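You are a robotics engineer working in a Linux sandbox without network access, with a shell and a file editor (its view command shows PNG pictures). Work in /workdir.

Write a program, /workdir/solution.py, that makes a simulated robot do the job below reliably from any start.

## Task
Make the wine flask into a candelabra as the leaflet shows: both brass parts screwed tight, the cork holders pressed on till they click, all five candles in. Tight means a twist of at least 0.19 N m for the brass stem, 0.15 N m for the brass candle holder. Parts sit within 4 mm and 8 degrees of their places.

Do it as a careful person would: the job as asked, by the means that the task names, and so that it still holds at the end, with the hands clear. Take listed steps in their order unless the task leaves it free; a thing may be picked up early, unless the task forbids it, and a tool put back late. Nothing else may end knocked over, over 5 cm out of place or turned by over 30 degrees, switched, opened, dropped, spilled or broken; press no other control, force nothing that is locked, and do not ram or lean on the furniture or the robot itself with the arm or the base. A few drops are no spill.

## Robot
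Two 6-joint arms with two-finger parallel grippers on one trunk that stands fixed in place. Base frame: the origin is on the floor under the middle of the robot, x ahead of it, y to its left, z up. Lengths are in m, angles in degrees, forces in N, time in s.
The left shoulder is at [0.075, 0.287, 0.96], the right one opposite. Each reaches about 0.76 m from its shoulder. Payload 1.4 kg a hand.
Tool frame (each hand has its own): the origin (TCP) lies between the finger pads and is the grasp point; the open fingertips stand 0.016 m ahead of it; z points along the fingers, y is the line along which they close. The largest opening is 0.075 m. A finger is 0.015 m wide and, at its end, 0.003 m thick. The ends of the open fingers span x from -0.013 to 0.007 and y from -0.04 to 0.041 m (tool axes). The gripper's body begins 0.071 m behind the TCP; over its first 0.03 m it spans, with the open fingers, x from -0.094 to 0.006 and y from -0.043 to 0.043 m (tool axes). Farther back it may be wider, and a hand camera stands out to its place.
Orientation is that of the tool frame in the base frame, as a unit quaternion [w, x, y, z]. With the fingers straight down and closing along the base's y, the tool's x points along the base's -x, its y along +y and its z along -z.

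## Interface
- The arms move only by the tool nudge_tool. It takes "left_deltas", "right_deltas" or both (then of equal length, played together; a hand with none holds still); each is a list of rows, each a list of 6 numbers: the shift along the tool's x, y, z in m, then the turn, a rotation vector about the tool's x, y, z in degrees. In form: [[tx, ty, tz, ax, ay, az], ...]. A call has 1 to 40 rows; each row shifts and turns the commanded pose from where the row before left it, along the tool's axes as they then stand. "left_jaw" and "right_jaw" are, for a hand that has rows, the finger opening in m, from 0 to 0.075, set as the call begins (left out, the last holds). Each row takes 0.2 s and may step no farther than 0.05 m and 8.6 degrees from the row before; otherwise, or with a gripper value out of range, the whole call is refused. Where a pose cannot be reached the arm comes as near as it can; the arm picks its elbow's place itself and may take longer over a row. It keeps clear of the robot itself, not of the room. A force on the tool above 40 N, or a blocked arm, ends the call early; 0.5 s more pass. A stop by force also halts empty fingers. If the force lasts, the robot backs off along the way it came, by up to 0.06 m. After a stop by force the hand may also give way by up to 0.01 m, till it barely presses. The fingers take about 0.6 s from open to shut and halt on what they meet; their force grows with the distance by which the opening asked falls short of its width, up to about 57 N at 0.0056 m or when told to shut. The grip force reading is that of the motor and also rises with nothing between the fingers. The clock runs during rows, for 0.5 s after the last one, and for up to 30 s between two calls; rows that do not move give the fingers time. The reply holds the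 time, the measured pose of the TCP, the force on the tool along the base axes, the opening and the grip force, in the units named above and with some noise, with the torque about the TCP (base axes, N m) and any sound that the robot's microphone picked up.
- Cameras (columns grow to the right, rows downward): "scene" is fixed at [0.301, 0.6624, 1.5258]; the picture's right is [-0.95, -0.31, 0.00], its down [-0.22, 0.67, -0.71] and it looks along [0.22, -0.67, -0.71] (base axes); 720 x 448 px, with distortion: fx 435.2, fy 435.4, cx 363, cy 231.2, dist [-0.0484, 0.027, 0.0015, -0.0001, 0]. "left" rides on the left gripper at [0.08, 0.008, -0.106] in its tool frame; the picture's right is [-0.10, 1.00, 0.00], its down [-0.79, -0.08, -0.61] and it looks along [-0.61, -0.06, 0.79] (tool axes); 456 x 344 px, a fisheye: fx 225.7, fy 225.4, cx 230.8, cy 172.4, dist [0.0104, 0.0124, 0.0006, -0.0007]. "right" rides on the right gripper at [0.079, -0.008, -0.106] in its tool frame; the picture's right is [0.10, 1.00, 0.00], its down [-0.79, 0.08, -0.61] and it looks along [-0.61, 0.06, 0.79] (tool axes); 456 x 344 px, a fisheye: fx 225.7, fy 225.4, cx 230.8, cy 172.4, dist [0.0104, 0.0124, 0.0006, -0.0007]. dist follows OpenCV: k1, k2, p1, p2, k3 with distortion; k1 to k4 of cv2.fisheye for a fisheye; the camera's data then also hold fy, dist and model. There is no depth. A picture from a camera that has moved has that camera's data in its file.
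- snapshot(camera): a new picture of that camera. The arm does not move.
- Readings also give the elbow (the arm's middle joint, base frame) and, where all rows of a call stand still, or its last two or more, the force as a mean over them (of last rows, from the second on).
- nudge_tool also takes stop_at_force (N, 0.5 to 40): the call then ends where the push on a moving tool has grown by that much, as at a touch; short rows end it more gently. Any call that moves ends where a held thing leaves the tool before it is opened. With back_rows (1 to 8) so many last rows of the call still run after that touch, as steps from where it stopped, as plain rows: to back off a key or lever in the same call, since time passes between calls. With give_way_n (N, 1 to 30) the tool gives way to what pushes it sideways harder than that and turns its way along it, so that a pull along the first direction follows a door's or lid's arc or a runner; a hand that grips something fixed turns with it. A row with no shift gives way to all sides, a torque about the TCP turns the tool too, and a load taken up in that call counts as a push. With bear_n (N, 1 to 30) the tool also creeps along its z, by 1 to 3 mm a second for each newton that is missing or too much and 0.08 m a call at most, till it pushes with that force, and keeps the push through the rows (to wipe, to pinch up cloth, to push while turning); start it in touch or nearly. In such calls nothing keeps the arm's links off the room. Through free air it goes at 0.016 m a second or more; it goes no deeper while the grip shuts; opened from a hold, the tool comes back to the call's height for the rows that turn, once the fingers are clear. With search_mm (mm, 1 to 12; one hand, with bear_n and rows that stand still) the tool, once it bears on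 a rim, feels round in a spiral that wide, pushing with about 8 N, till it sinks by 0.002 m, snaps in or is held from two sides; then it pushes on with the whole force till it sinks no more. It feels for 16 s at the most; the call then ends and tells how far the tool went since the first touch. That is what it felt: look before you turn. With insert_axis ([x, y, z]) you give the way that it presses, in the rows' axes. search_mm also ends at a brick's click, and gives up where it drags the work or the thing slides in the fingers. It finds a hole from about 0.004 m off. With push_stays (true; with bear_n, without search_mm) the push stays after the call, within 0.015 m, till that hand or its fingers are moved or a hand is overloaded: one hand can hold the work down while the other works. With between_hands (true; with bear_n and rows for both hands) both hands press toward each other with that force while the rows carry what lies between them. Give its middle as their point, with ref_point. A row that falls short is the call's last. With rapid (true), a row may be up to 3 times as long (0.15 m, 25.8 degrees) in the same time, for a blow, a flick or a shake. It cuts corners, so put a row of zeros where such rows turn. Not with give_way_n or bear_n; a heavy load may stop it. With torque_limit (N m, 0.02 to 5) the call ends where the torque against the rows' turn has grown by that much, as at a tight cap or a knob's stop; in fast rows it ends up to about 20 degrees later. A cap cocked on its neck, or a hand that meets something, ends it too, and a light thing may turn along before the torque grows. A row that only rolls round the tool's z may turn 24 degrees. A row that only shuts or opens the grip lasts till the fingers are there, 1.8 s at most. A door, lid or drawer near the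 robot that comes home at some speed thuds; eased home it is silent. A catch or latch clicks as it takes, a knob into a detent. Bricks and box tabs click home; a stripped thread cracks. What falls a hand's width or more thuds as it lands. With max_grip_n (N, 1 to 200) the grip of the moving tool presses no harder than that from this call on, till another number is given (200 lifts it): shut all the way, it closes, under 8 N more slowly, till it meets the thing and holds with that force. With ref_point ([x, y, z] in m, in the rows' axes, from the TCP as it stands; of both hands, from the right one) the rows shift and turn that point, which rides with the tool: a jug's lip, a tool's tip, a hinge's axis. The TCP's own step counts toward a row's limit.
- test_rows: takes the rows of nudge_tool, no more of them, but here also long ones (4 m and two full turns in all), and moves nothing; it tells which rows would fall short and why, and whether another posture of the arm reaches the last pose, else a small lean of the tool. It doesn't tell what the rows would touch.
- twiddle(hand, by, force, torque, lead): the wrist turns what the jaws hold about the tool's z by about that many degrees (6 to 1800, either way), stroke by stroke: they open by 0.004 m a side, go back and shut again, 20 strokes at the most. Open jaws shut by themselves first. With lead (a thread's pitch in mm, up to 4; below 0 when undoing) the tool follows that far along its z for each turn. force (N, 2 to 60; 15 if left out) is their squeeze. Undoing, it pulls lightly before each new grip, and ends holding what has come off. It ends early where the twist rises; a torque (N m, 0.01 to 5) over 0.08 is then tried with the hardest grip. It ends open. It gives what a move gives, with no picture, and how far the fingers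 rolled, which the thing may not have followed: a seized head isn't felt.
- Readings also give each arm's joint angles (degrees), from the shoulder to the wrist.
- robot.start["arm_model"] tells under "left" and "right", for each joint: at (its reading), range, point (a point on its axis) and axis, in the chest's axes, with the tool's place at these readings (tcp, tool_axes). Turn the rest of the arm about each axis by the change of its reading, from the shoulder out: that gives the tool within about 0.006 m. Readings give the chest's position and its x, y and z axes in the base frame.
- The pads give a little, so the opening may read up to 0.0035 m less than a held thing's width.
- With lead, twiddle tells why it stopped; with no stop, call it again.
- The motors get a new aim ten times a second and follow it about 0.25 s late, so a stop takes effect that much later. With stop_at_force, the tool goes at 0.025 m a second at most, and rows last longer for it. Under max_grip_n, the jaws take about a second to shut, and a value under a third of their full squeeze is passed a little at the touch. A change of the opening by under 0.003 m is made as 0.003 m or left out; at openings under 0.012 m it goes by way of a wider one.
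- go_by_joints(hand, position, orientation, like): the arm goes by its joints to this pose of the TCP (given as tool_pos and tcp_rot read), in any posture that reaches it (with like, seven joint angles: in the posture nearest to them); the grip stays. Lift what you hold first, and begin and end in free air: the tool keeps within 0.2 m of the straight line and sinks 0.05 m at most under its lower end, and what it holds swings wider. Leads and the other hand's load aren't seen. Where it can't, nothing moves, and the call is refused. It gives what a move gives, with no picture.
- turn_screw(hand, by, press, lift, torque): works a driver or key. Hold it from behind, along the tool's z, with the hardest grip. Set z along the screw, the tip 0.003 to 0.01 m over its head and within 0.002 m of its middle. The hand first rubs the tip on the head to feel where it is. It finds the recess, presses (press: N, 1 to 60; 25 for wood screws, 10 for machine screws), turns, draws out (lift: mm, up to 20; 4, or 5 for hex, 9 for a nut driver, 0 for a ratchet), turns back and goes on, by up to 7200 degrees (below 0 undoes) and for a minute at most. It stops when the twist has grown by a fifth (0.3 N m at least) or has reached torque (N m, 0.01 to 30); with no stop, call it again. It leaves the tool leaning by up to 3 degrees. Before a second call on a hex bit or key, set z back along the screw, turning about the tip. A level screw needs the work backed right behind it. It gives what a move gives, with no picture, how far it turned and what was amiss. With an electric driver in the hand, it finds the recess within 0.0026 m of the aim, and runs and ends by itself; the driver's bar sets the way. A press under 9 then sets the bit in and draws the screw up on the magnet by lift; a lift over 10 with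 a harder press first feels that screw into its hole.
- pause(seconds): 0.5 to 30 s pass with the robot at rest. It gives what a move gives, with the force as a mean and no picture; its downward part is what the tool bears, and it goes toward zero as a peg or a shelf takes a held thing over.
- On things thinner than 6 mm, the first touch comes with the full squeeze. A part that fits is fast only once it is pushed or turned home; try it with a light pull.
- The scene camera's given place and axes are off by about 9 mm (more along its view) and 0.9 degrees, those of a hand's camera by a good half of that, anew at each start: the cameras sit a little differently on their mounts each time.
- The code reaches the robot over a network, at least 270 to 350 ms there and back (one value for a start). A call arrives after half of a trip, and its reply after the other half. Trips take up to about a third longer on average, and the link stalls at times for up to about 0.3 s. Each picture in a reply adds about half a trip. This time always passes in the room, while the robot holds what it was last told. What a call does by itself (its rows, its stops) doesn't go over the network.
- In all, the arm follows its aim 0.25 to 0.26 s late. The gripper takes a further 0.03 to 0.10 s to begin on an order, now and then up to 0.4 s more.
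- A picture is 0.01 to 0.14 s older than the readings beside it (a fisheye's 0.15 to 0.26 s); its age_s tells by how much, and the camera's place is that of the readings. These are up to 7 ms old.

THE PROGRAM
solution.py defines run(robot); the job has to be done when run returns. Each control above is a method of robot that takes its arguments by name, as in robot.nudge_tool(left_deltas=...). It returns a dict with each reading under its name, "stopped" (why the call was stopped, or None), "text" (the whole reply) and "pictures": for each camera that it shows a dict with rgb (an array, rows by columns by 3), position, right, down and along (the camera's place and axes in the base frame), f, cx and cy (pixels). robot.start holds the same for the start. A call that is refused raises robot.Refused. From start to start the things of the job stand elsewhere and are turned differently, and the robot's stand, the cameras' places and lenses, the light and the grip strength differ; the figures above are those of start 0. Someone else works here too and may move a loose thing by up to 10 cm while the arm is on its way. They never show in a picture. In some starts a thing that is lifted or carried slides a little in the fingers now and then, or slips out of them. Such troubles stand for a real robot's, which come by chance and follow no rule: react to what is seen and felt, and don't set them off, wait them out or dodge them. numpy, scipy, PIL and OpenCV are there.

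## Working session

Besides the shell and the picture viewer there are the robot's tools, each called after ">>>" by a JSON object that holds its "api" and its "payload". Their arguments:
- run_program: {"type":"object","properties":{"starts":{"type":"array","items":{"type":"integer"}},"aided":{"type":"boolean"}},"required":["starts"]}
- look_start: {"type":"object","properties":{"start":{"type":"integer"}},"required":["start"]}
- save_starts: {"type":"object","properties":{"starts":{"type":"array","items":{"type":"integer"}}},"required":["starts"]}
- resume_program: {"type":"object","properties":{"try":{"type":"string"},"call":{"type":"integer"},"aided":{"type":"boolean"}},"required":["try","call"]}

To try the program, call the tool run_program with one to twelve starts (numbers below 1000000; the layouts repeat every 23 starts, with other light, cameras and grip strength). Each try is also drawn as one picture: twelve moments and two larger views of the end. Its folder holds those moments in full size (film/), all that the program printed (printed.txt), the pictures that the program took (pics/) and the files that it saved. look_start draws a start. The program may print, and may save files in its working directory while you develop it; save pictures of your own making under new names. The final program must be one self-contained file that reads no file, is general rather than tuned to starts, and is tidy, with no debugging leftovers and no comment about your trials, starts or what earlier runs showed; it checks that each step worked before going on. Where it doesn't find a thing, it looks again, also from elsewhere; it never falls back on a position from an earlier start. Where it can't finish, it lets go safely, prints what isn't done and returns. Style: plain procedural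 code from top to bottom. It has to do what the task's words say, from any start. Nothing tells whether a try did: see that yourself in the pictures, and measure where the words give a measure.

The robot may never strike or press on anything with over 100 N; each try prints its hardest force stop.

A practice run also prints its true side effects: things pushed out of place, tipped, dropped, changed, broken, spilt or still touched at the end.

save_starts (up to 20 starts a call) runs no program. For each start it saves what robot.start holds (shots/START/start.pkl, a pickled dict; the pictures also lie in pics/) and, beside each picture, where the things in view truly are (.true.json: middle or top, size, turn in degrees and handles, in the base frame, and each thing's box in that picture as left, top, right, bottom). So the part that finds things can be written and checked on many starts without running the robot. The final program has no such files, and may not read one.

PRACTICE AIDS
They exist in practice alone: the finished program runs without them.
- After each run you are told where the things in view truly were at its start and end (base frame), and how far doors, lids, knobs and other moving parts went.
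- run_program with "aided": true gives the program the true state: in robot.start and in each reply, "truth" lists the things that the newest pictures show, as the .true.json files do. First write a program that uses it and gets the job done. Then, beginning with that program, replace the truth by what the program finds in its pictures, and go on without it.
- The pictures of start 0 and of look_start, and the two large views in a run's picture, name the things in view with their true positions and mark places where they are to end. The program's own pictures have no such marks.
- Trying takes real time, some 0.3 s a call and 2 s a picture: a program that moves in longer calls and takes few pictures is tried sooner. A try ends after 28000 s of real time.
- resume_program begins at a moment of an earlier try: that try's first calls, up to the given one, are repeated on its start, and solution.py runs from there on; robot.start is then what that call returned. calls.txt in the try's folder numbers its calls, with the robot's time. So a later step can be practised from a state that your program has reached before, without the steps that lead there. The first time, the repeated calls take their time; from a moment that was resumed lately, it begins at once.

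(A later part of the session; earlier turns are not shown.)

```bash
cd /workdir && cat src/f_survey.py src/g_plan.py
```

```text
# ---------------------------------------------------------------- finding the things on the table

KIT = dict(flask=1, rack=1, pan=1, bead=1, stem=1, pale=1, dark=1, dish=5, holder=1, cork=4, red=4, white=1)
TWINS = {('cork', 'holder'): ([0.01, 1, 0], 1.03), ('dark', 'pale'): ([0, 0, 1], 0.66)}
TABLE_GREEN = (125, 0.14, 0.4), (178, 0.36, 9)
TABLE_LILAC = (235, 0.14, 0.4), (285, 0.4, 9)
PAPER = (-60, 0, 0.4), (300, 0.13, 9)
CELL = 5
GRID = np.stack(np.mgrid[100:950:CELL, -660:650:CELL, TABLE:TABLE + 1], -1)[:, :, 0]


def ground(picture, height=0.0):
    """Where each pixel's ray comes down to this height over the table."""
    eye, axes = pose(picture['camera'])
    rays = picture['rays'] @ axes.T
    return eye + rays * (TABLE + height - eye[2]) / np.minimum(rays[..., 2:], -0.01)


def bare(picture):
    return (coloured(picture, TABLE_GREEN) | coloured(picture, TABLE_LILAC)) & picture['framed']


def on_grid(layer, points):
    cells = ((points - GRID[0, 0])[..., :2] / CELL + 0.5).clip(0, np.subtract(layer.shape, 1)).astype(int)
    return layer[cells[..., 0], cells[..., 1]]


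def depth_in(region):
    return CELL * cv2.distanceTransform(np.uint8(region), cv2.DIST_L2, 5).clip(0, 200)


def chart(picture):
    """Maps the table: how far each cell is from its edge, from anything on it and from the leaflet."""
    eye = pose(picture['camera'])
    layers = np.uint8(np.dstack([bare(picture), coloured(picture, PAPER)]))
    layers = cv2.remap(layers, project(picture, eye, GRID).astype(np.float32), None, cv2.INTER_NEAREST)
    layers *= norm(GRID - eye[0])[..., None] < 2 * (eye[0][2] - TABLE)
    JOB['bare'] = JOB.get('bare', False) | (cv2.morphologyEx(layers[..., 0], cv2.MORPH_OPEN, np.ones((4, 4))) > 0)
    paper = cv2.morphologyEx(layers[..., 1], cv2.MORPH_CLOSE, np.ones((3, 3)))
    JOB['paper'] = JOB.get('paper', False) | (cv2.morphologyEx(paper, cv2.MORPH_OPEN, np.ones((4, 4))) > 0)
    table = np.zeros_like(paper)
    wide = np.argwhere(cv2.morphologyEx(np.uint8(JOB['bare']), cv2.MORPH_OPEN, np.ones((15, 15))))
    if len(wide):
        cv2.fillConvexPoly(table, cv2.convexHull(np.int32(wide[:, ::-1])), 1)
    _, labels, stats, _ = cv2.connectedComponentsWithStats(np.uint8(JOB['paper'] & ~JOB['bare']))
    leaflet = (labels > 0) & (stats[labels, cv2.CC_STAT_AREA] > 400) & (GRID[..., 0] > 450)
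    clutter = cv2.morphologyEx(table * ~JOB['bare'] * (abs(GRID[..., 1] + 100) > 450), cv2.MORPH_OPEN, np.ones((12, 12)))
    JOB.update(inside=depth_in(np.pad(table[1:-1, 1:-1], 1)), free=depth_in(JOB['bare']),
               leaflet=depth_in(~leaflet), clutter=depth_in(clutter == 0))


def unexplained(picture):
    """The pixels that look at the table and show no known thing."""
    points = ground(picture)[::2, ::2]
    clear = on_grid(JOB['inside'], points) > 10
    clear[clear] = in_sight(picture, pose(picture['camera']), points[clear], blockers(picture['hand']))
    return cv2.erode(cv2.resize(np.uint8(clear), picture['tone'].shape[1::-1]), np.ones((3, 3))) > 0


def settle(kind, centre, R):
    """The nearest pose in which a part with its middle over this point rests on the table."""
    form = SHAPES[kind]
    if abs(R[2, 2]) > 0.7:
        R = turn_onto(R[:, 2], np.sign(R[2, 2]) * UP) @ R
    elif kind in ('dark', 'pale'):
        R = turn_onto(R[:, 1], np.sign(R[2, 1]) * UP) @ R
    else:
        R = spin(2, heading(R[:, 2])) @ spin(1, 90)
    return np.r_[centre[:2], TABLE + abs(R[2]) @ form['size'] / 2] - R @ form['middle'], R


def resting(kind, points, fallen):
    """The poses in which a part may rest so as to cover these points."""
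    form = SHAPES[kind]
    lengthwise = heading(np.linalg.eigh(np.cov(points[:, :2].T))[1][:, 1])
    ways = [spin(2, lengthwise)]
    if kind in ('red', 'white'):
        ways = list(spin(2, lengthwise + np.array([0, 180])) @ spin(1, 90))
    elif kind == 'stem' or (fallen and kind in ('bead', 'holder', 'cork')):
        ways += list(spin(2, np.arange(0, 360, 20)) @ spin(1, 90))
    elif fallen and kind in ('dark', 'pale'):
        ways += list(ways[0] @ spin(0, [-90, 90]))
    if fallen and kind in ('pan', 'dish', 'holder', 'cork', 'dark', 'pale'):
        ways.append(ways[0] @ spin(0, 180))
    return [settle(kind, points.mean(0) + R @ (form['middle'] - form['core'].mean(0)), R) for R in ways]


def candidates(picture, kind, clear):
    """Fits of one kind of part to the patches of its colour that the table surrounds."""
    form, solids, eye = SHAPES[kind], blockers(picture['hand']), pose(picture['camera'])[0]
    alike = coloured(picture, form['colour'])
    patches = cv2.morphologyEx(np.uint8(alike & clear), cv2.MORPH_OPEN, np.ones((2, 2)))
    count, labels = cv2.connectedComponents(cv2.morphologyEx(patches, cv2.MORPH_CLOSE, np.ones((4, 4))))
    places = ground(picture, 125 if kind == 'flask' else 0.6 * form['size'].min())
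    spread = np.diag((ON_TABLE * (12 + form['size'].max() / 25)) ** 2 + np.array([0, 0, 8, 2, 2, 0]) ** 2)
    for label in range(1, count):
        points = places[labels == label]
        extent = norm(np.ptp(points, axis=0)) / form['size'].max()
        if len(points) < 25 or not 0.4 < extent < 3.5 or norm(points.mean(0) - eye) > min(560, 3 * (eye[2] - TABLE)):
            continue
        fits = [match(picture, form, p, R, spread, solids) for p, R in resting(kind, points, kind in JOB['fallen'])]
        fit = dict(max(fits, key=lambda fit: (fit['score'] + 0.2 * fit['colour']) * (fit['shown'] > 0.7)), kind=kind)
        note(picture, None, fit)
        if fit['shown'] > 0.7 and fit['score'] > 0.58 and fit['colour'] > 0.5:
            hull = cv2.fillConvexPoly(np.zeros_like(patches), cv2.convexHull(np.int32(fit['pixels'])), 1)
            ring = cv2.dilate(hull, np.ones((13, 13))) > cv2.dilate(hull, np.ones((7, 7)))
            if bare(picture)[ring].mean() > 0.35 + (alike & ~hull.astype(bool))[ring].mean():
                yield fit


def confirm(thing, fit):
    """Keeps count of how well a thing was seen, and tells parts of one shape apart by their tint."""
    thing['belief'] = min(thing['belief'] + fit['score'], 2 + fit['score'])
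    for kinds, (weights, limit) in TWINS.items():
        if thing['kind'] in kinds and len(fit['tints']) > 30:
            thing['tints'].append(np.median(fit['tints'] @ weights))
            thing['kind'] = kinds[int(np.mean(thing['tints']) > limit)]
            thing['form'] = SHAPES[thing['kind']]


def discover(picture):
    """Adds the parts that the picture shows and that aren't known yet: first those that hide others."""
    eye = pose(picture['camera'])[0]
    small = ['stem', 'pan', 'bead', 'holder', 'cork', 'dish', *JOB['fallen'] & {'red', 'white'}]
    for kinds in (['flask'], ['rack', 'pale', 'dark'], small):
        clear = unexplained(picture)
        fits = [fit for kind in kinds for fit in candidates(picture, kind, clear)]
        for fit in sorted(fits, key=lambda fit: 0.01 * fit['surprise'] - fit['score'] - 0.3 * fit['colour']):
            kind, form = fit['kind'], SHAPES[fit['kind']]
            ray = fit['p'] + fit['R'] @ form['middle'] - eye
            p, R = settle(kind, eye, fit['R'])
            p[:2] += ray[:2] * (p + R @ form['middle'] - eye)[2] / ray[2]
            if clearance(p + form['core'] @ R.T, THINGS).min() < 1:
                continue
            thing = add(kind, None, p, R, ON_TABLE * 5)
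            J = sensitivity(picture['camera'], p) * (ON_TABLE > 0.1)[:, None]
            J[:, thing['at']] += np.eye(6)
            JOB['spread'][thing['at']] = J @ JOB['spread']
            JOB['spread'][:, thing['at']] = JOB['spread'] @ J.T
            for x in SLOTS if kind == 'rack' else ():
                add('red', thing, [x, 0, 5], np.eye(3), [0.5, 0.5, 0.3, 1, 1, 0])
            fit = track(picture, thing)
            if fit['good']:
                confirm(thing, fit)
            else:
                forget(thing)


def take_bearings(picture, *but):
    """Tracks what rests on the table, which tells where the camera truly is. Returns the things with their fits."""
    eye = pose(picture['camera'])[0]
    near = [thing for kind in KIT for thing in every(kind)
            if thing['parent'] is None and thing not in but and norm(thing['p'] - eye) < 560]
    return [(thing, track(picture, thing, least=0.55)) for thing in near]


def study(picture):
    """Takes in all that a picture of the table shows."""
    hand = picture['hand']
    if not ARM[hand]['held']:
        track(picture, ARM[hand]['fingers'], least=0.45)
    for thing, fit in take_bearings(picture):
        if fit['good']:
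            confirm(thing, fit)
        elif fit['shown'] > 0.8 and fit['score'] < 0.45 and not thing['mounted']:
            thing['belief'] -= 1.2 - fit['colour']
            if thing['belief'] < 0:
                forget(thing)
    chart(picture)
    discover(picture)
    for rack in every('rack'):
        candles = [thing for thing in THINGS if thing['parent'] is rack]
        if len(candles) == len(SLOTS):
            tell_white(picture, candles)
    eye = pose(picture['camera'])
    seen = norm(GRID - eye[0]) < min(520, 2.5 * (eye[0][2] - TABLE))
    seen[seen] = in_sight(picture, eye, GRID[seen], blockers(hand))
    JOB['unseen'] *= np.where(depth_in(seen) > 20, 0.2, 1)


def tell_white(picture, candles):
    """The white candle is the one that has shown the least red."""
    eye, red = pose(picture['camera']), coloured(picture, SHAPES['red']['colour'])
    for candle in candles:
        points = np.linspace(spot(candle, 25 * UP), spot(candle, 70 * UP), 10)
        points = points[in_sight(picture, eye, points, blockers(picture['hand'], candle))]
        x, y = project(picture, eye, points).round().astype(int).T
        candle['tints'] += list(red[y, x] - 0.5)
    white = min(candles, key=lambda candle: sum(candle['tints']))
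    for candle in candles:
        candle['kind'] = 'white' if candle is white else 'red'
        candle['form'] = SHAPES[candle['kind']]


# ---------------------------------------------------------------- planning ways, views and grasps

PINCH = np.array([0.0, 0.0, 10.0])          # the middle of the rounded fingertips, in tool axes
CAMERA_TILT = 37.7
LIFT = 50
PLATFORM = np.array([[0, 0, 830], [190, 410, 45]])      # the robot's own stand: middle and half size
LINKS = np.array([(0, 70), (0.33, 55), (0.66, 55), (1, 75), (1.25, 80),     # balls from shoulder (0) to wrist (3)
                  (1.5, 62), (1.7, 54), (1.85, 48), (2, 48), (2.5, 48), (3, 45)])
SWEEP = np.array([7, 7, 6, 4, 3, 2])        # about how far the hand goes for a degree of each joint
HOLDS = {                                   # width, heights at which to pinch, squeeze and weight in N
    'flask': (30, [168], 200, 15), 'stem': (36, [11], 200, 1), 'pan': (58, [9.5], 40, 0.5),
    'dark': (18, [9.5], 200, 0.3), 'pale': (18, [9.5], 200, 0.3), 'bead': (26, [13], 40, 0.1),
    'dish': (44, [9], 40, 0.2), 'holder': (27.6, [17], 200, 1), 'cork': (24, [17], 200, 0),
    'red': (13, [30, 45, 60], 30, 0.1), 'white': (13, [30, 45, 60], 30, 0.1)}


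@cache
def hand_balls(opening):
    """Balls (x, y, z, radius) that fill a hand with its camera, in tool axes."""
    sections = np.array(FINGER + ((16, -2, 2, 0, 1),))
    filling = [(x, y, -80, 22) for x in (-86, -61, -36, -11) for y in (-32, 0, 32)]
    filling += [(-44, 0, -125, 40), (10, 0, -122, 18), (45, 0, -122, 18), (89, 0, -121, 31)]
    for z in (15, 11, 3, -6, -16, -28, -41, -54):
        back, front, inner, outer = (np.interp(z, sections[:, 0], column) for column in sections.T[1:])
        r = (outer - inner) / 2
        filling += [(x, side * (opening / 2 + inner + r), z, r)
                    for x in np.linspace(back + r, front - r, 2 + (z < 0)) for side in (-1, 1)]
    return np.array(filling)


def balls(hand, q, opening, held=None):
    """The centres and radii of balls that fill an arm and what it holds."""
    local = hand_balls(round(opening))
    if held:
        local = np.r_[local, np.pad(held['p'] + held['form']['skin'] @ held['R'].T, ((0, 0), (0, 1)))]
    p, R = true_pose(hand, q, ARM[hand]['errors'])
    links = (1 - abs(LINKS[:, :1] - np.arange(4))).clip(0) @ np.stack(chain(hand, q)[0][:4], -2)
    return np.concatenate([links, p[..., None, :] + local[:, :3] @ R.mT], -2), np.r_[LINKS[:, 1], local[:, 3]]


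def room(points, things, hand=None):
    """About how far points are from these things, from this hand's arm and from all that stands around."""
    height = points[..., 2] - TABLE
    limits = [clearance(points, things), height, 870 - points[..., 0],
              norm((abs(points - PLATFORM[0]) - PLATFORM[1]).clip(0))]
    if JOB.get('surveyed'):
        limits += [np.maximum(on_grid(JOB['leaflet'], points - height[..., None] * [0.3, 0, 0]), height - 330),
                   np.maximum(on_grid(JOB['clutter'], points), height - 100)]
    else:
        limits.append(np.maximum(330 - points[..., 0], height - 215))
    if hand:
        centres, radii = balls(hand, joints(hand), ARM[hand]['opening'], ARM[hand]['held'])
        limits.append((cdist(points.reshape(-1, 3), centres) - radii - 5).min(1).reshape(height.shape))
    return np.min(limits, 0)


def gaps(hand, q, opening, things=None):
    """How far an arm keeps from these things; with none given, with its load and from all else."""
    held = ARM[hand]['held'] if things is None else None
    centres, radii = balls(hand, q, opening, held)
    centres, radii = centres[:, 5:], radii[5:]
    free = room(centres, others(held), OTHER[hand]) if things is None else room(centres, things)
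    free = np.minimum(free, norm((centres - SHOULDER[hand])[..., :2]) - 70 + 200 * (radii > 46)) - radii
    if held:
        return np.minimum(free.min(1), 5 + 0.4 * on_grid(JOB['inside'], forward(hand, q)[0]))
    return free.min(1)


def spare(hand, q, opening, ends, wanted):
    """By how much the gaps are wider than needed; near the ends of a way, less is needed."""
    gap = gaps(hand, np.r_[ends, q], opening)
    return gap[2:] - np.minimum(wanted, (gap[:2] - 3 + wanted / 100 * cdist(q * SWEEP, ends * SWEEP)).min(1))


def waypoints(hand, ends):
    """Random joint angles above and behind both ends of a way, and in the free air between."""
    p, R = forward(hand, ends)
    offsets = DICE.normal(size=(30, 2, 3)) * 0.3 + DICE.random((30, 2, 1)) * UP - DICE.random((30, 2, 1)) * R[..., 2]
    near = inverse(hand, p + unit(offsets) * np.geomspace(25, 330, 30)[:, None, None], R)
    swing, reach, height, pitch = DICE.uniform([-60, 220, -110, 0], [60, 450, 140, 60], (40, 4)).T
    far = inverse(hand, SHOULDER[hand] + reach[:, None] * level(swing) + np.outer(height, UP), attitude(swing, pitch))
    return np.concatenate([q[margin > 3] for q, margin in (near, far)])


def route(hand, goal, opening):
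    """A clear way through joint space, or None. Only the legs of the shortest way so far are tested."""
    ends = np.array([joints(hand), goal])
    for wanted in (22, 22, 14, 7):
        nodes = waypoints(hand, ends)
        nodes = np.r_[ends, nodes[spare(hand, nodes, opening, ends, wanted) > 0]]
        legs = (nodes - nodes[:, None]) * SWEEP
        costs, tested = norm(legs) + 60, np.zeros(legs.shape[:2], bool)
        for _ in range(100):
            onward, path = dijkstra(costs, indices=1, return_predecessors=True)[1], [0]
            if onward[0] < 0:
                break
            while path[-1] != 1:
                path.append(onward[path[-1]])
            untested = [leg for leg in zip(path, path[1:]) if not tested[leg]]
            if not untested:
                return nodes[path]
            a, b = untested[0]
            tested[a, b] = tested[b, a] = True
            q = np.linspace(nodes[a], nodes[b], int(norm(legs[a, b]) / 12) + 5)
            margins = spare(hand, q, opening, ends, wanted)
            if margins.min() < 0:
                snag = ((q[margins.argmin()] - nodes) * SWEEP)[:, None]
                share = (np.vecdot(snag, legs) / (norm(legs) ** 2 + 1)).clip(0, 1)
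                costs[(norm(share[..., None] * legs - snag) < 45) & ~tested] *= 1.3
                costs[a, b] = costs[b, a] = np.inf
    return None


def travel(hand, p, R, jaw=None):
    """Takes the tool to a pose by a clear way, easing into and out of each leg."""
    goal, margin = aim(hand, p, R)
    path = route(hand, goal, ARM[hand]['opening']) if margin > 0 else None
    if path is None:
        raise RuntimeError('no clear way for the %s arm' % hand)
    rows = []
    for a, b in zip(path, path[1:]):
        count = int(max(norm((b - a) * SWEEP) / 36, norm(b - a) / 6)) + 3
        rows += list(a + np.outer(0.5 - 0.5 * np.cos(np.linspace(0, np.pi, count)[1:]), b - a))
    follow(hand, rows, still=3)
    if jaw is not None and abs(jaw - ARM[hand]['opening']) > 3:
        grip(hand, jaw)


def park(hand):
    p = np.array([250, -400 * SIDE[hand], 1030])
    if norm(tool(hand)[0] - p) > 30:
        travel(hand, p, attitude(0, 20))


def viewpoint(hand, target, slopes, across=np.zeros(3)):
    """The cost and the pose of the best view of a point: near, clear, not through the fingers, across a direction."""
    distance, swing, slope, aside, above = DICE.uniform([170, -80, slopes[0], -25, 12],
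                                                        [360, 80, slopes[1], 25, 28], (900, 5)).T
    swing += heading(target - SHOULDER[hand])
    sight = attitude(swing, 90 - slope)[..., 2]
    R = attitude(swing + aside, 90 - slope - CAMERA_TILT + above)
    p = target - distance[:, None] * sight - R @ ARM[hand]['camera']['p']
    q, margin = aim(hand, p, R)
    cost = np.where(margin > 4, distance / 80 + 3 * (sight @ across) ** 2 + (aside / 50) ** 2, np.inf)
    ok = np.isfinite(cost)
    gap = gaps(hand, q[ok], ARM[hand]['opening'])
    view = room(target - sight[ok, None] * np.arange(45, 170, 12)[:, None], THINGS, OTHER[hand]).min(1)
    cost[ok] += np.where(gap > 18, 20 / gap.clip(1), np.inf) + 12 / (view.clip(0) + 3)
    return cost.min(), hand, p[cost.argmin()], R[cost.argmin()]


def wide(kind):
    """How far the fingers open around a part."""
    return min(OPEN, HOLDS[kind][0] + (14 if kind in ('red', 'white') else 24))


@cache
def grasps(kind):
    """Tool poses in a part's axes, by grasp and by the part's symmetry, and how poor each grasp is."""
    wooden = kind in ('dark', 'pale')
    ways = [(-27 * wooden, height, 0, pitch, min(2, ((pitch - 37) / 20) ** 2))
            for height in HOLDS[kind][1] for pitch in range(-110, 111, 5)]
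    if wooden:
        ways += [(-PEG, 23, yaw, pitch, 8) for yaw in range(0, 360, 15) for pitch in range(0, 50, 15)]
    x, height, yaw, pitch, poor = np.array(ways).T
    symmetries = spin(2, np.arange(0, 360, 180 if wooden else 10))
    R = symmetries @ attitude(yaw, pitch)[:, None]
    return np.matvec(symmetries, np.c_[x, 0 * x, height][:, None]) - R @ PINCH, R, poor[:, None]


def efforts(hand, kind, p, R, rise, things):
    """How awkward it is to come down to each tool pose from this far above; infinite where it can't be done."""
    cost = np.where((abs(R[..., 2, 1]) < 0.12), 0.0, np.inf)
    for height, opening in ((4, wide(kind)), (rise, wide(kind)), (rise / 3, HOLDS[kind][0])):
        ok = np.isfinite(cost)
        q, margin = aim(hand, p[ok] + height * UP, R[ok])
        gap = np.zeros(len(q))
        gap[margin > 4] = gaps(hand, q[margin > 4], opening, things)
        strain = 5 / margin.clip(1) + ((q[:, 4] - 90) / 90) ** 2 + (q[:, 5] / 120) ** 2 + (q[:, 0] / 70) ** 2
        cost[ok] += np.where(gap > 4, strain + 6 / gap.clip(1), np.inf)
    return cost


def options(kind, p, R, rise, things):
    """The efforts of holding a part at this pose, by hand, grasp and symmetry."""
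    points, axes, _ = grasps(kind)
    return np.array([efforts(hand, kind, p + points @ R.T, R @ axes, rise, things) for hand in HANDS])


def picks(thing, ghosts=()):
    return options(thing['kind'], *pose(thing), LIFT, others(thing) + list(ghosts)) + grasps(thing['kind'])[2]


def best_grasp(kind, here, there):
    """The cost, the hand and the grasp that suit two sets of options best."""
    total = here + there.min(2, keepdims=True)
    hand, *index = np.unravel_index(total.argmin(), total.shape)
    return total.min(), HANDS[hand], [part[tuple(index)] for part in grasps(kind)[:2]]


def holding(thing, p, R):
    """The tool pose that brings a held thing to this pose."""
    R = R @ thing['R'].T
    return p - R @ thing['p'], R


def handiest(thing, p, R, rise):
    """Of the turns that leave a held part looking the same, the one that is easiest for the arm."""
    turns = R @ spin(2, np.arange(0, 360, 180 if thing['kind'] in ('dark', 'pale') else 5))
    cost = efforts(thing['parent'], thing['kind'], *holding(thing, p, turns), rise, others(thing))
    if np.isinf(cost.min()):
        raise RuntimeError('the %s does not lie in the fingers as it should' % thing['kind'])
    return turns[cost.argmin()]


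def free_places(thing, ghosts, count):
    """Random poses in which a part would rest on the bare table with room around it."""
    found = []
    for cell in DICE.permutation(GRID[(JOB['free'] > 20) & (GRID[..., 0] < 600) & (abs(GRID[..., 1] + 50) < 480)])[:1500]:
        p, R = settle(thing['kind'], cell, spin(2, DICE.uniform(0, 360)) @ pose(thing)[1])
        skin = p + thing['form']['skin'] @ R.T
        if (on_grid(JOB['free'], skin).min() > 8 and on_grid(JOB['inside'], skin).min() > 35
                and clearance(skin, others(thing) + ghosts).min() > 24):
            found.append((p, R))
            if len(found) == count:
                break
    return found
```

```bash
cd /workdir && cat src/h_task.py
```

```text
# ---------------------------------------------------------------- looking round

SURVEY = (300, 120, 0, 3, 75), (370, 240, -25, 12, 0), (300, 400, 0, 0, 75), (370, 300, 45, 20, 40), (430, 120, 10, 27, 0)


def survey():
    """Each hand looks over its half of the table, at several openings so that it gets to know its fingers."""
    for hand in HANDS:
        p, R = tool(hand)
        if p[2] < 990:
            glide(hand, np.r_[p[:2], 1000], R, step=30)
    for hand in sorted(HANDS, key=lambda hand: SIDE[hand] * tool(hand)[0][1]):
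        park(hand)
    for hand in HANDS:
        for x, y, yaw, pitch, opening in SURVEY:
            travel(hand, np.array([x, -SIDE[hand] * y, 1005]), attitude(-SIDE[hand] * yaw, pitch), opening)
            study(photograph(hand))
        park(hand)
    JOB['surveyed'] = True


def look_at(target):
    """Studies a spot of the table from above, with whichever hand sees it better."""
    cost, hand, p, R = min(viewpoint(hand, target + 15 * UP, (45, 85)) for hand in HANDS)
    if cost < np.inf:
        travel(hand, p, R)
        study(photograph(hand))
        park(hand)


def search(kinds, views):
    """Looks into the least seen corners till all things of these kinds are known."""
    for _ in range(views):
        for kind, count in KIT.items():
            ranked = sorted(every(kind), key=lambda thing: -thing['belief'] - 9 * thing['mounted'])
            for thing in ranked[count:]:
                say('surplus', kind, middle(thing))
                forget(thing)
                JOB['unseen'] += norm(GRID - middle(thing)) < 60
        if all(len(every(kind)) == KIT[kind] for kind in kinds):
            return
        wanted = (JOB['inside'] > 15) & (JOB['leaflet'] > 10) & (JOB['clutter'] > 10) & (clearance(GRID, THINGS) > 12)
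        wanted = wanted * (GRID[..., 0] < 790) * (abs(GRID[..., 1] + 40) < 560) * JOB['unseen'] * (1.1 - JOB['bare'])
        target = GRID.reshape(-1, 3)[(cv2.GaussianBlur(wanted, (0, 0), 8) * (wanted > 0)).argmax()]
        say('search', [k for k in kinds if len(every(k)) != KIT[k]], target)
        JOB['unseen'] *= np.where(norm(GRID - target) < 70, 0.4, 1)
        look_at(target)


def lose(thing, why):
    """Gives up what was known of a thing, so that it is searched for anew, first of all nearby."""
    JOB['unseen'] = 0.03 + np.exp(-(norm((GRID - middle(thing))[..., :2]) / 150) ** 2)
    forget(thing)
    raise RuntimeError('the %s %s' % (thing['kind'], why))


# ---------------------------------------------------------------- picking up and putting down

IN_FINGERS = np.array([1.5, 0.4, 1.5, 2, 3, 2])     # how a thing may lie off in the fingers


def fetch(thing, hand, grasp):
    """Picks a thing up, looking at it again and again on the way down."""
    width, _, squeeze, weight = HOLDS[thing['kind']]
    say('fetch', thing['kind'], hand, middle(thing).round(), 'pitch', between(pose(thing)[1] @ grasp[1][:, 2], -UP).round())
    park(OTHER[hand])
    grip(hand, wide(thing['kind']))
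    travel(hand, spot(thing, grasp[0]) + LIFT * UP, pose(thing)[1] @ grasp[1])
    heights = [LIFT, 22, 3]
    while heights:
        picture, expected = photograph(hand), middle(thing)
        track(picture, ARM[hand]['fingers'], least=0.45)
        take_bearings(picture, thing)
        if not track(picture, thing, upset=8 * ON_TABLE)['good'] and heights[0] > 10:
            lose(thing, 'is not where it was')
        p, R = spot(thing, grasp[0]), pose(thing)[1] @ grasp[1]
        say('  at', heights[0], (tool(hand)[0] - p).round(1), 'moved', (middle(thing) - expected).round(1))
        if norm(middle(thing) - expected) < 5:
            heights.pop(0)
        if heights:
            glide(hand, p + heights[0] * UP, R, step=6, still=1)
    trim(hand, PINCH, p + R @ PINCH, 1.2, 1.5)
    grip(hand, 0, squeeze)
    say('  got', ARM[hand]['opening'], (tool(hand)[0] - p).round(1))
    if not (3 if thing['kind'] in ('dark', 'pale') else width - 6) < ARM[hand]['opening'] < width + 5:
        let_go(hand, thing, LIFT)
        lose(thing, 'was not caught')
    hang(thing, hand, IN_FINGERS)
    thing['p'][1] -= (thing['p'] + thing['R'] @ (grasp[0] + grasp[1] @ PINCH))[1]
    ARM[hand].update(held=thing, load=weight)
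    p, R = tool(hand)
    glide(hand, p + (20 if thing['kind'] == 'flask' else LIFT) * UP, R, still=3)
    check_hold(photograph(hand), thing)


def check_hold(picture, thing):
    """Makes sure that a thing is still in the fingers, and sees how it lies there."""
    hand = thing['parent']
    if ARM[hand]['opening'] < 2:
        ARM[hand].update(held=None, load=0.0)
        JOB['fallen'].add(thing['kind'])
        lose(thing, 'slipped out of the fingers')
    loosen(thing, 0.1 * IN_FINGERS)
    fit = track(picture, thing, least=0.4, upset=3 * IN_FINGERS)
    say('  hold', picture['hand'][0], '%.2f %.0f' % (fit['score'], fit['surprise']), fit['upset'], thing['p'].round(1), thing['R'][:, 2].round(2))
    return fit['good']


def let_go(hand, thing, rise):
    """Takes the strain off the arm, opens the fingers and lifts them away."""
    ARM[hand].update(held=None, load=0.0)
    relax(hand)
    p, R = tool(hand)
    grip(hand, wide(thing['kind']))
    glide(hand, p + rise * UP, R, still=3)


def put_down(thing, p, R):
    """Stands a held thing on the table."""
    hand = thing['parent']
    R = handiest(thing, p, R, LIFT)
    say('put', thing['kind'], p.round())
    if thing['kind'] == 'flask':
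        glide(hand, *holding(thing, p + 20 * UP, R), still=3)
    else:
        travel(hand, *holding(thing, p + LIFT * UP, R))
    for height in (8, 0):
        picture = photograph(hand)
        take_bearings(picture)
        check_hold(picture, thing)
        glide(hand, *holding(thing, p + height * UP, R), step=8 if height else 3, touching=not height)
    while ARM[hand]['load'] > 2:
        ARM[hand]['load'] -= 5
        glide(hand, *holding(thing, p, R), touching=True)
    place(thing, None, *settle(thing['kind'], middle(thing), pose(thing)[1]), 3 * ON_TABLE)
    let_go(hand, thing, LIFT)
    picture = photograph(hand)
    take_bearings(picture, thing)
    chart(picture)
    if not track(picture, thing, upset=8 * ON_TABLE)['good']:
        lose(thing, 'is not where it was put')


def shift(thing, goal, ghosts):
    """Moves a part to a free place, if it can to one from which it can be taken to its goal."""
    kind, here, plans = thing['kind'], picks(thing), []
    for p, R in free_places(thing, ghosts, 40):
        there = options(kind, p, R, LIFT, others(thing) + ghosts)
        cost, hand, grasp = best_grasp(kind, here, there)
        onward = min(best_grasp(kind, there + grasps(kind)[2], goal)[0], 40 - np.isfinite(there).any(2).sum() / 10)
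        plans.append((cost + 2 * onward + norm(p - middle(thing)) / 300, len(plans), hand, grasp, p, R))
        if len(plans) > 11 and min(plans)[0] < 25:
            break
    if not plans or np.isinf(min(plans)[0]):
        raise RuntimeError('the %s cannot be got at' % kind)
    _, _, hand, grasp, p, R = min(plans)
    say('shift', kind, min(plans)[0], len(plans))
    fetch(thing, hand, grasp)
    put_down(thing, p, R)


# ---------------------------------------------------------------- bringing the flask within reach of both hands

CROWN = shape(drum(108, 212, 262) + drum(29, 180, 290))     # the room that the candelabra will take


def ghost(form, p):
    return dict(form=form, parent=None, p=p, R=np.eye(3))


def loose_parts():
    return [thing for thing in THINGS if thing['parent'] is None and thing['kind'] not in ('flask', 'rack')]


def in_the_way(flask, site):
    way = np.linspace(flask['p'], site, 12)
    return [thing for thing in loose_parts() + every('rack')
            if clearance(way[1:], [thing]).min() < min(76, clearance(way[:1], [thing])[0])]


def choose_site(flask):
    """A place before the robot that takes the least clearing."""
    stuck = [thing for thing in loose_parts() if np.isinf(picks(thing).min())] + every('rack')
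    sites = []
    for site in np.stack(np.mgrid[370:451:10, -60:41:10, TABLE:TABLE + 1], -1).reshape(-1, 3):
        near = [thing for thing in loose_parts() + every('rack') if clearance(site[None], [thing])[0] < 90]
        cost = sum(50 if thing in stuck else 0.5 for thing in in_the_way(flask, site) + near)
        cost += norm((site[:2] - [400, -10]) / [22, 30]) ** 2 + max(0, 68 - on_grid(JOB['inside'], site))
        sites.append((cost, *site))
    return np.array(min(sites)[1:])


def set_flask():
    search(KIT, 4)
    search(['flask'], 6)
    if not every('flask'):
        raise RuntimeError('the flask was not found')
    flask = every('flask')[0]
    site = choose_site(flask)
    say('site', site, 'from', flask['p'].round())
    if norm(site - flask['p']) > 20:
        ghosts = [ghost(CROWN, site)] + [ghost(flask['form'], p) for p in np.linspace(flask['p'], site, 5)]
        while in_the_way(flask, site):
            shift(min(in_the_way(flask, site), key=lambda thing: picks(thing).min()), np.zeros((1, 1, 1)), ghosts)
            keep()
        pitch = between(grasps('flask')[1][..., 2], -UP)
        there = options('flask', site, flask['R'], LIFT, others(flask)) + ((pitch - 20) / 8) ** 2
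        cost, hand, grasp = best_grasp('flask', picks(flask), there)
        if np.isinf(cost):
            raise RuntimeError('the flask cannot be got at')
        fetch(flask, hand, grasp)
        put_down(flask, site, np.eye(3))
    flask['mounted'] = True


def lay_out():
    """Fetches forward the parts that the candelabra will bar the way to."""
    search(KIT, 8)
    ghosts = [ghost(CROWN, every('flask')[0]['p'])]
    for thing in loose_parts():
        if picks(thing).min() < np.inf and picks(thing, ghosts).min() > picks(thing).min() + 2.5:
            shift(thing, np.zeros((1, 1, 1)), ghosts)


# ---------------------------------------------------------------- putting parts on

HOVER = 16


def mounted(kind):
    return [thing for thing in every(kind) if thing['mounted']]


def seat_pose(kind, base, seat, height=0.0):
    """The pose of a part this high over its seat. The wooden arms go across and along the table."""
    R = turn_onto(UP, pose(base)[1][:, 2])
    if kind in ('dark', 'pale'):
        R = R @ spin(2, 90 + (heading(pose(mounted('dark')[0])[1][:, 0]) if kind == 'pale' else 0))
    return spot(base, seat + height * UP), R


def bring(kind, base, seat, entry):
    """Picks up the handiest part of a kind so that it can go on its seat, if need be after shifting it."""
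    for _ in range(5):
        if len(every(kind)) == len(mounted(kind)):
            search([kind], 12)
        parts = [thing for thing in every(kind) if not thing['mounted']]
        if not parts:
            raise RuntimeError('no %s was found' % kind)
        goal = options(kind, *seat_pose(kind, base, seat), entry + HOVER, others(*parts))
        goal += np.where(grasps(kind)[2] > 2, np.inf, 0)
        plans = [(*best_grasp(kind, picks(thing), goal), thing) for thing in parts]
        cost, hand, grasp, thing = min(plans, key=lambda plan: plan[0])
        if cost < np.inf:
            say('bring', kind, cost)
            fetch(thing, hand, grasp)
            return thing
        shift(min(parts, key=lambda thing: picks(thing).min()), goal, [])
    raise RuntimeError('no way was found to bring the %s' % kind)


def inspect(hand, base, focus, held=None):
    """Looks at a point of the candelabra and at the part that is held there. Tells whether both were seen."""
    picture = photograph(hand)
    fit = track(picture, base, focus, 0.45, 6 * ON_TABLE, mounted('flask')[0])
    say('  base', hand[0], '%.2f %.0f' % (fit['score'], fit['surprise']), fit['upset'])
    for thing in others(base):
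        if thing['mounted'] and clearance(focus[None], [thing])[0] < 50:
            track(picture, thing, focus if thing['form']['size'].max() > 90 else None)
    return (not held or check_hold(picture, held)) and fit['good']


def dip(hand, point, drop):
    """Lowers a point of the tool by the shoulder alone, so that no other joint's friction jerks it aside."""
    q = joints(hand)
    step = np.eye(6)[1] * drop / -jacobian(hand, q, point)[2, 1]
    return follow(hand, np.linspace(q, q + step, int(abs(drop) / 1.5) + 2)[1:], touching=True)


def line_up(thing, base, seat, entry, symmetry, bias):
    """Brings a held part just over where it goes on, by what both hands see."""
    hand = thing['parent']
    for _ in range(7):
        mouth, R = seat_pose(thing['kind'], base, seat, entry)
        if not any([inspect(looking, base, mouth, thing) for looking in HANDS]):
            raise RuntimeError('the %s and its seat cannot be seen' % thing['kind'])
        mouth, R = seat_pose(thing['kind'], base, seat, entry)
        arc = jacobian(hand, joints(hand), thing['p'])[:3, 1]
        p, axes = pose(thing)
        gap = p[2] - mouth[2]
        miss = norm(mouth + bias + gap * arc / arc[2] - p)
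        askew = between(axes[:, 2], R[:, 2])
        say('  line', (p - mouth).round(2), 'miss %.2f askew %.1f' % (miss, askew), 'yaw', turn_vector(axes @ (R @ symmetry).T).round(1))
        if miss < 0.4 and askew < 2.5 and 1 < gap < 6:
            return
        if miss > 4 or askew > 2.5 or not 1.5 < gap < 6:
            gap = 4 if miss < 4 and askew < 5 else 10
            glide(hand, *holding(thing, mouth + gap * UP, R @ symmetry), step=3)
        trim(hand, thing['p'], mouth + bias + gap * arc / arc[2], 0.25, 1.8)


def mount(kind, base, seat, *entries):
    """Puts a part on its seat. The entries are the heights over the seat at which it may catch."""
    seat = np.array(seat, float)
    thing = ARM['left']['held'] or ARM['right']['held'] or bring(kind, base, seat, entries[0])
    keep()
    hand = thing['parent']
    p, R = seat_pose(kind, base, seat)
    symmetry = R.T @ handiest(thing, p, R, entries[0] + HOVER)
    travel(hand, *holding(thing, p + (entries[0] + HOVER) * UP, R @ symmetry))
    cost, watcher, *view = viewpoint(OTHER[hand], p + (entries[0] - 10) * UP, (5, 25), np.cross(tool(hand)[1][:, 1], UP))
    say('  watch', cost, norm(view[0] + view[1] @ ARM[watcher]['camera']['p'] - p - entries[0] * UP).round())
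    if cost < np.inf:
        travel(watcher, *view)
    for entry in entries:
        for attempt in range(5):
            line_up(thing, base, seat, entry, symmetry, min(1, 0.25 * attempt) * level(137.5 * attempt))
            mouth = spot(base, seat + entry * UP)
            dip(hand, thing['p'], pose(thing)[0][2] - mouth[2] + 6)
            for looking in HANDS:
                inspect(looking, base, mouth, thing)
            off = pose(thing)[0] - spot(base, seat + entry * UP)
            say('  DIP', kind, attempt, off.round(1), lag(hand).round(1))
            if off[2] < -3 and norm(off[:2]) < 2.5:
                break
            dip(hand, thing['p'], off[2] - 5)
        else:
            raise RuntimeError('the %s does not go on' % kind)
    if entries[-1] > 6:
        glide(hand, tool(hand)[0] + spot(base, seat) - pose(thing)[0], tool(hand)[1], step=4, touching=True)
    say('  down', (pose(thing)[0] - spot(base, seat)).round(1))
    if kind == 'cork':
        press_held(thing, base, seat)
    hang(thing, base, [0.3, 0.3, 0.4, 1, 1, 2 * (kind in ('dark', 'pale'))])
    thing.update(p=seat.copy(), R=turn_onto(thing['R'][:, 2], UP) @ thing['R'], mounted=True)
    let_go(hand, thing, min(entries[0] + HOVER, 35))
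    for looking in HANDS:
        fit = track(photograph(looking), thing, least=0.4, upset=[1, 1, 4, 4, 4, 3])
        if fit['score'] < 0.4 and fit['shown'] > 0.5: raise RuntimeError('not on')
        say('  ON', kind, looking[0], '%.2f' % fit['score'], fit['upset'], (thing['p'] - seat).round(1), between(thing['R'][:, 2], UP).round(1))


def press_held(thing, base, seat):
    hand = thing['parent']
    p, R = tool(hand)
    for push in range(2, 27, 2):
        ARM[hand]['load'] = -push
        q = aim(hand, np.r_[p[:2], tool(hand)[0][2] - 1], R)[0]
        way = np.linalg.solve(jacobian(hand, q), [0, 0, -1, 0, 0, 0])
        text = play(hand, [q + bearing(hand, q) + FRICTION * np.tanh(30 * way)], still=2)
        inspect(OTHER[hand], base, spot(base, seat), thing)
        say('  press', push, (tool(hand)[0] - p).round(1), (pose(thing)[0] - spot(base, seat)).round(1))
        if 'click' in text or tool(hand)[0][2] < p[2] - 9:
            break


def twist(hand):
    """The clockwise torque that the hand exerts, judged by how far the joints trail their commands."""
    q = joints(hand)
    J = jacobian(hand, q, PINCH) * np.repeat([np.degrees(1e-3), 1], 3)[:, None]
    way = np.linalg.solve(J, [0, 0, 0, 0, 0, -1])
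    torques = (lag(hand) - bearing(hand, q) - FRICTION * np.tanh(20 * way)) * STIFFNESS
    likely = np.diag([3, 3, 6, 0.1, 0.1, 1]) ** 2
    noise = np.diag(FRICTION * STIFFNESS * [0.4, 0.6, 0.6, 0.5, 0.2, 0.15]) ** 2
    return -(likely @ J @ np.linalg.solve(J.T @ likely @ J + noise, torques))[5]


def reach_for(thing):
    """Puts the open fingers around a mounted part, at the start of the widest clockwise stroke that a hand can make."""
    kind, plans = thing['kind'], []
    for hand in HANDS:
        for pitch in (25, 30, 35):
            yaws = heading(middle(thing) - SHOULDER[hand]) + np.arange(55, -51, -5)
            R = attitude(yaws, pitch)
            cost = efforts(hand, kind, waist(thing) - R @ PINCH, R, 20, others(thing))
            R = max(np.split(R, np.flatnonzero(cost > 8)), key=len)[1:]
            plans.append((-len(R), np.median(cost), hand, pitch, R))
    _, _, hand, _, stroke = min(plans)
    park(OTHER[hand])
    grip(hand, wide(kind))
    travel(hand, waist(thing) - stroke[0] @ PINCH + 20 * UP, stroke[0])
    inspect(hand, thing, waist(thing))
    return hand, stroke


def waist(thing):
    return spot(thing, (HOLDS[thing['kind']][1][0] + 1) * UP)


def wring(thing, hand, stroke, load, limit):
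    """Grips a mounted part and turns it through a stroke, or till the twist passes a limit. Returns the twists."""
    flask = mounted('flask')[0]
    loosen(thing, [0.05, 0.05, 0.4, 0.1, 0.1, 0])
    if not inspect(hand, thing, waist(thing)):
        raise RuntimeError('the %s cannot be seen' % thing['kind'])
    if norm(spot(hand, PINCH) - waist(thing)) > 4:
        glide(hand, waist(thing) - stroke[0] @ PINCH, stroke[0], step=4)
    trim(hand, PINCH, waist(thing), 1.8, 2.5)
    grip(hand, 0)
    centre, felt = np.r_[waist(thing)[:2], spot(hand, PINCH)[2]], []
    ARM[hand]['load'] = load
    for R in np.array_split(stroke, len(stroke) // 6 + 1):
        follow(hand, aim(hand, centre - R @ PINCH, R)[0], touching=True, still=0)
        felt.append(twist(hand))
        if felt[-1] > limit or norm((spot(hand, PINCH) - centre)[:2]) > 12:
            break
    ARM[hand]['load'] = 0.0
    relax(hand)
    drift = (spot(hand, PINCH) - centre) * [1, 1, 0]
    say('  stroke', np.array(felt), thing['p'].round(1), flask['p'].round(1), ARM[hand]['opening'], drift.round(1))
    if norm(drift) > 3:
        flask['p'] += drift
    loosen(flask, (0.3 + 0.4 * norm(drift)) * ON_TABLE)
    grip(hand, wide(thing['kind']))
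    return felt


def screw(kind):
    """Turns a brass part clockwise, stroke by stroke, till it is down and takes a twist well over what is asked."""
    thing = mounted(kind)[0]
    hand, stroke = reach_for(thing)
    say('screw', kind, hand, len(stroke))
    felt, free = [], 0.15
    for _ in range(9 if kind == 'stem' else 22):
        felt += wring(thing, hand, stroke, -8.0, free + 0.35)
        free = np.median(felt[:12] + [0.15] * 4)
        if felt[-1] > free + 0.35 or min(felt[-3:]) > free + 0.23:
            break
        follow(hand, aim(hand, waist(thing) - stroke @ PINCH, stroke)[0][::-1], still=2)
    else:
        raise RuntimeError('the %s does not get tight' % kind)
    R = tool(hand)[1]
    glide(hand, waist(thing) - R @ PINCH + 20 * UP, R)
    inspect(hand, thing, waist(thing))


def find_cross():
    """Sees how far the candelabra has turned."""
    arms = mounted('dark') + mounted('pale')
    for hand in HANDS:
        park(OTHER[hand])
        travel(hand, *viewpoint(hand, middle(arms[0]), (20, 60))[2:])
        picture = photograph(hand)
        solids = blockers(hand, *arms)
        spread = np.diag([2, 2, 2, 0.5, 0.5, 2.5]) ** 2
        scores = [sum(match(picture, arm['form'], pose(arm)[0], spin(2, angle) @ pose(arm)[1], spread, solids)['score']
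                      for arm in arms) for angle in range(0, 180, 6)]
        say('cross', np.array(scores))
        loosen(every('flask')[0], 2 * ON_TABLE)
        for arm in arms:
            arm['R'] = spin(2, 6 * np.argmax(scores)) @ arm['R']
            loosen(arm, [0.3, 0.3, 0.2, 0.7, 0.7, 3])
        take_bearings(picture)
        for arm in arms:
            track(picture, arm)
        say('  heading', [heading(pose(arm)[1][:, 0]).round(1) for arm in arms])


def attempt(step, action, *arguments):
    """Does a step, and tries again when something goes wrong."""
    say('STEP', step)
    keep()
    for _ in range(4):
        try:
            return action(*arguments)
        except RuntimeError as trouble:
            say('TROUBLE', step, trouble)
            if 'not where it was' not in str(trouble) and 'slipped' not in str(trouble):
                break
    raise RuntimeError(step)


def run(robot):
    if not resume(robot):
        begin_arms(robot)
        begin_scene(robot.start['pictures'])
        survey()
    if not mounted('flask'):
        attempt('flask', set_flask)
        attempt('lay out', lay_out)
    flask = mounted('flask')[0]
    if not mounted('stem'):
        attempt('stem', mount, 'stem', flask, [0, 0, 189], 12)
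    stem = mounted('stem')[0]
    if not stem.get('tight'):
        attempt('screw stem', screw, 'stem')
        stem['tight'] = True
    for kind, height, *entries in (('pan', 22, 60), ('dark', 32.4, 49.6), ('pale', 32.4, 42.6, 14), ('bead', 46.4, 35.6),
                                   ('dish', 70.4, 11.6), ('holder', 77, 5)):
        if not mounted(kind):
            attempt(kind, mount, kind, stem, [0, 0, height], *entries)
    holder = mounted('holder')[0]
    if not holder.get('tight'):
        attempt('screw holder', screw, 'holder')
        holder['tight'] = True
    if not holder.get('found'):
        attempt('cross', find_cross)
        holder['found'] = True
    pegs = sorted([(arm, x) for arm in every('dark', 'pale') for x in (-PEG, PEG)], key=lambda peg: -spot(peg[0], [peg[1], 0, 0])[0])
    for kind, height in (('dish', 14), ('cork', 16)):
        for arm, x in pegs:
            if not any(thing['parent'] is arm and thing['p'][0] * x > 0 for thing in mounted(kind)):
                attempt(kind, mount, kind, arm, [x, 0, height], 26.4 - height)
    for socket in sorted(mounted('cork') + [holder], key=lambda thing: -norm(middle(thing) - SHOULDER['right'])):
        if not any(thing['parent'] is socket for thing in THINGS):
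            attempt('candle', mount, 'white' if socket is holder else 'red', socket, [0, 0, 12], 16)
    for hand in HANDS:
        park(hand)
```

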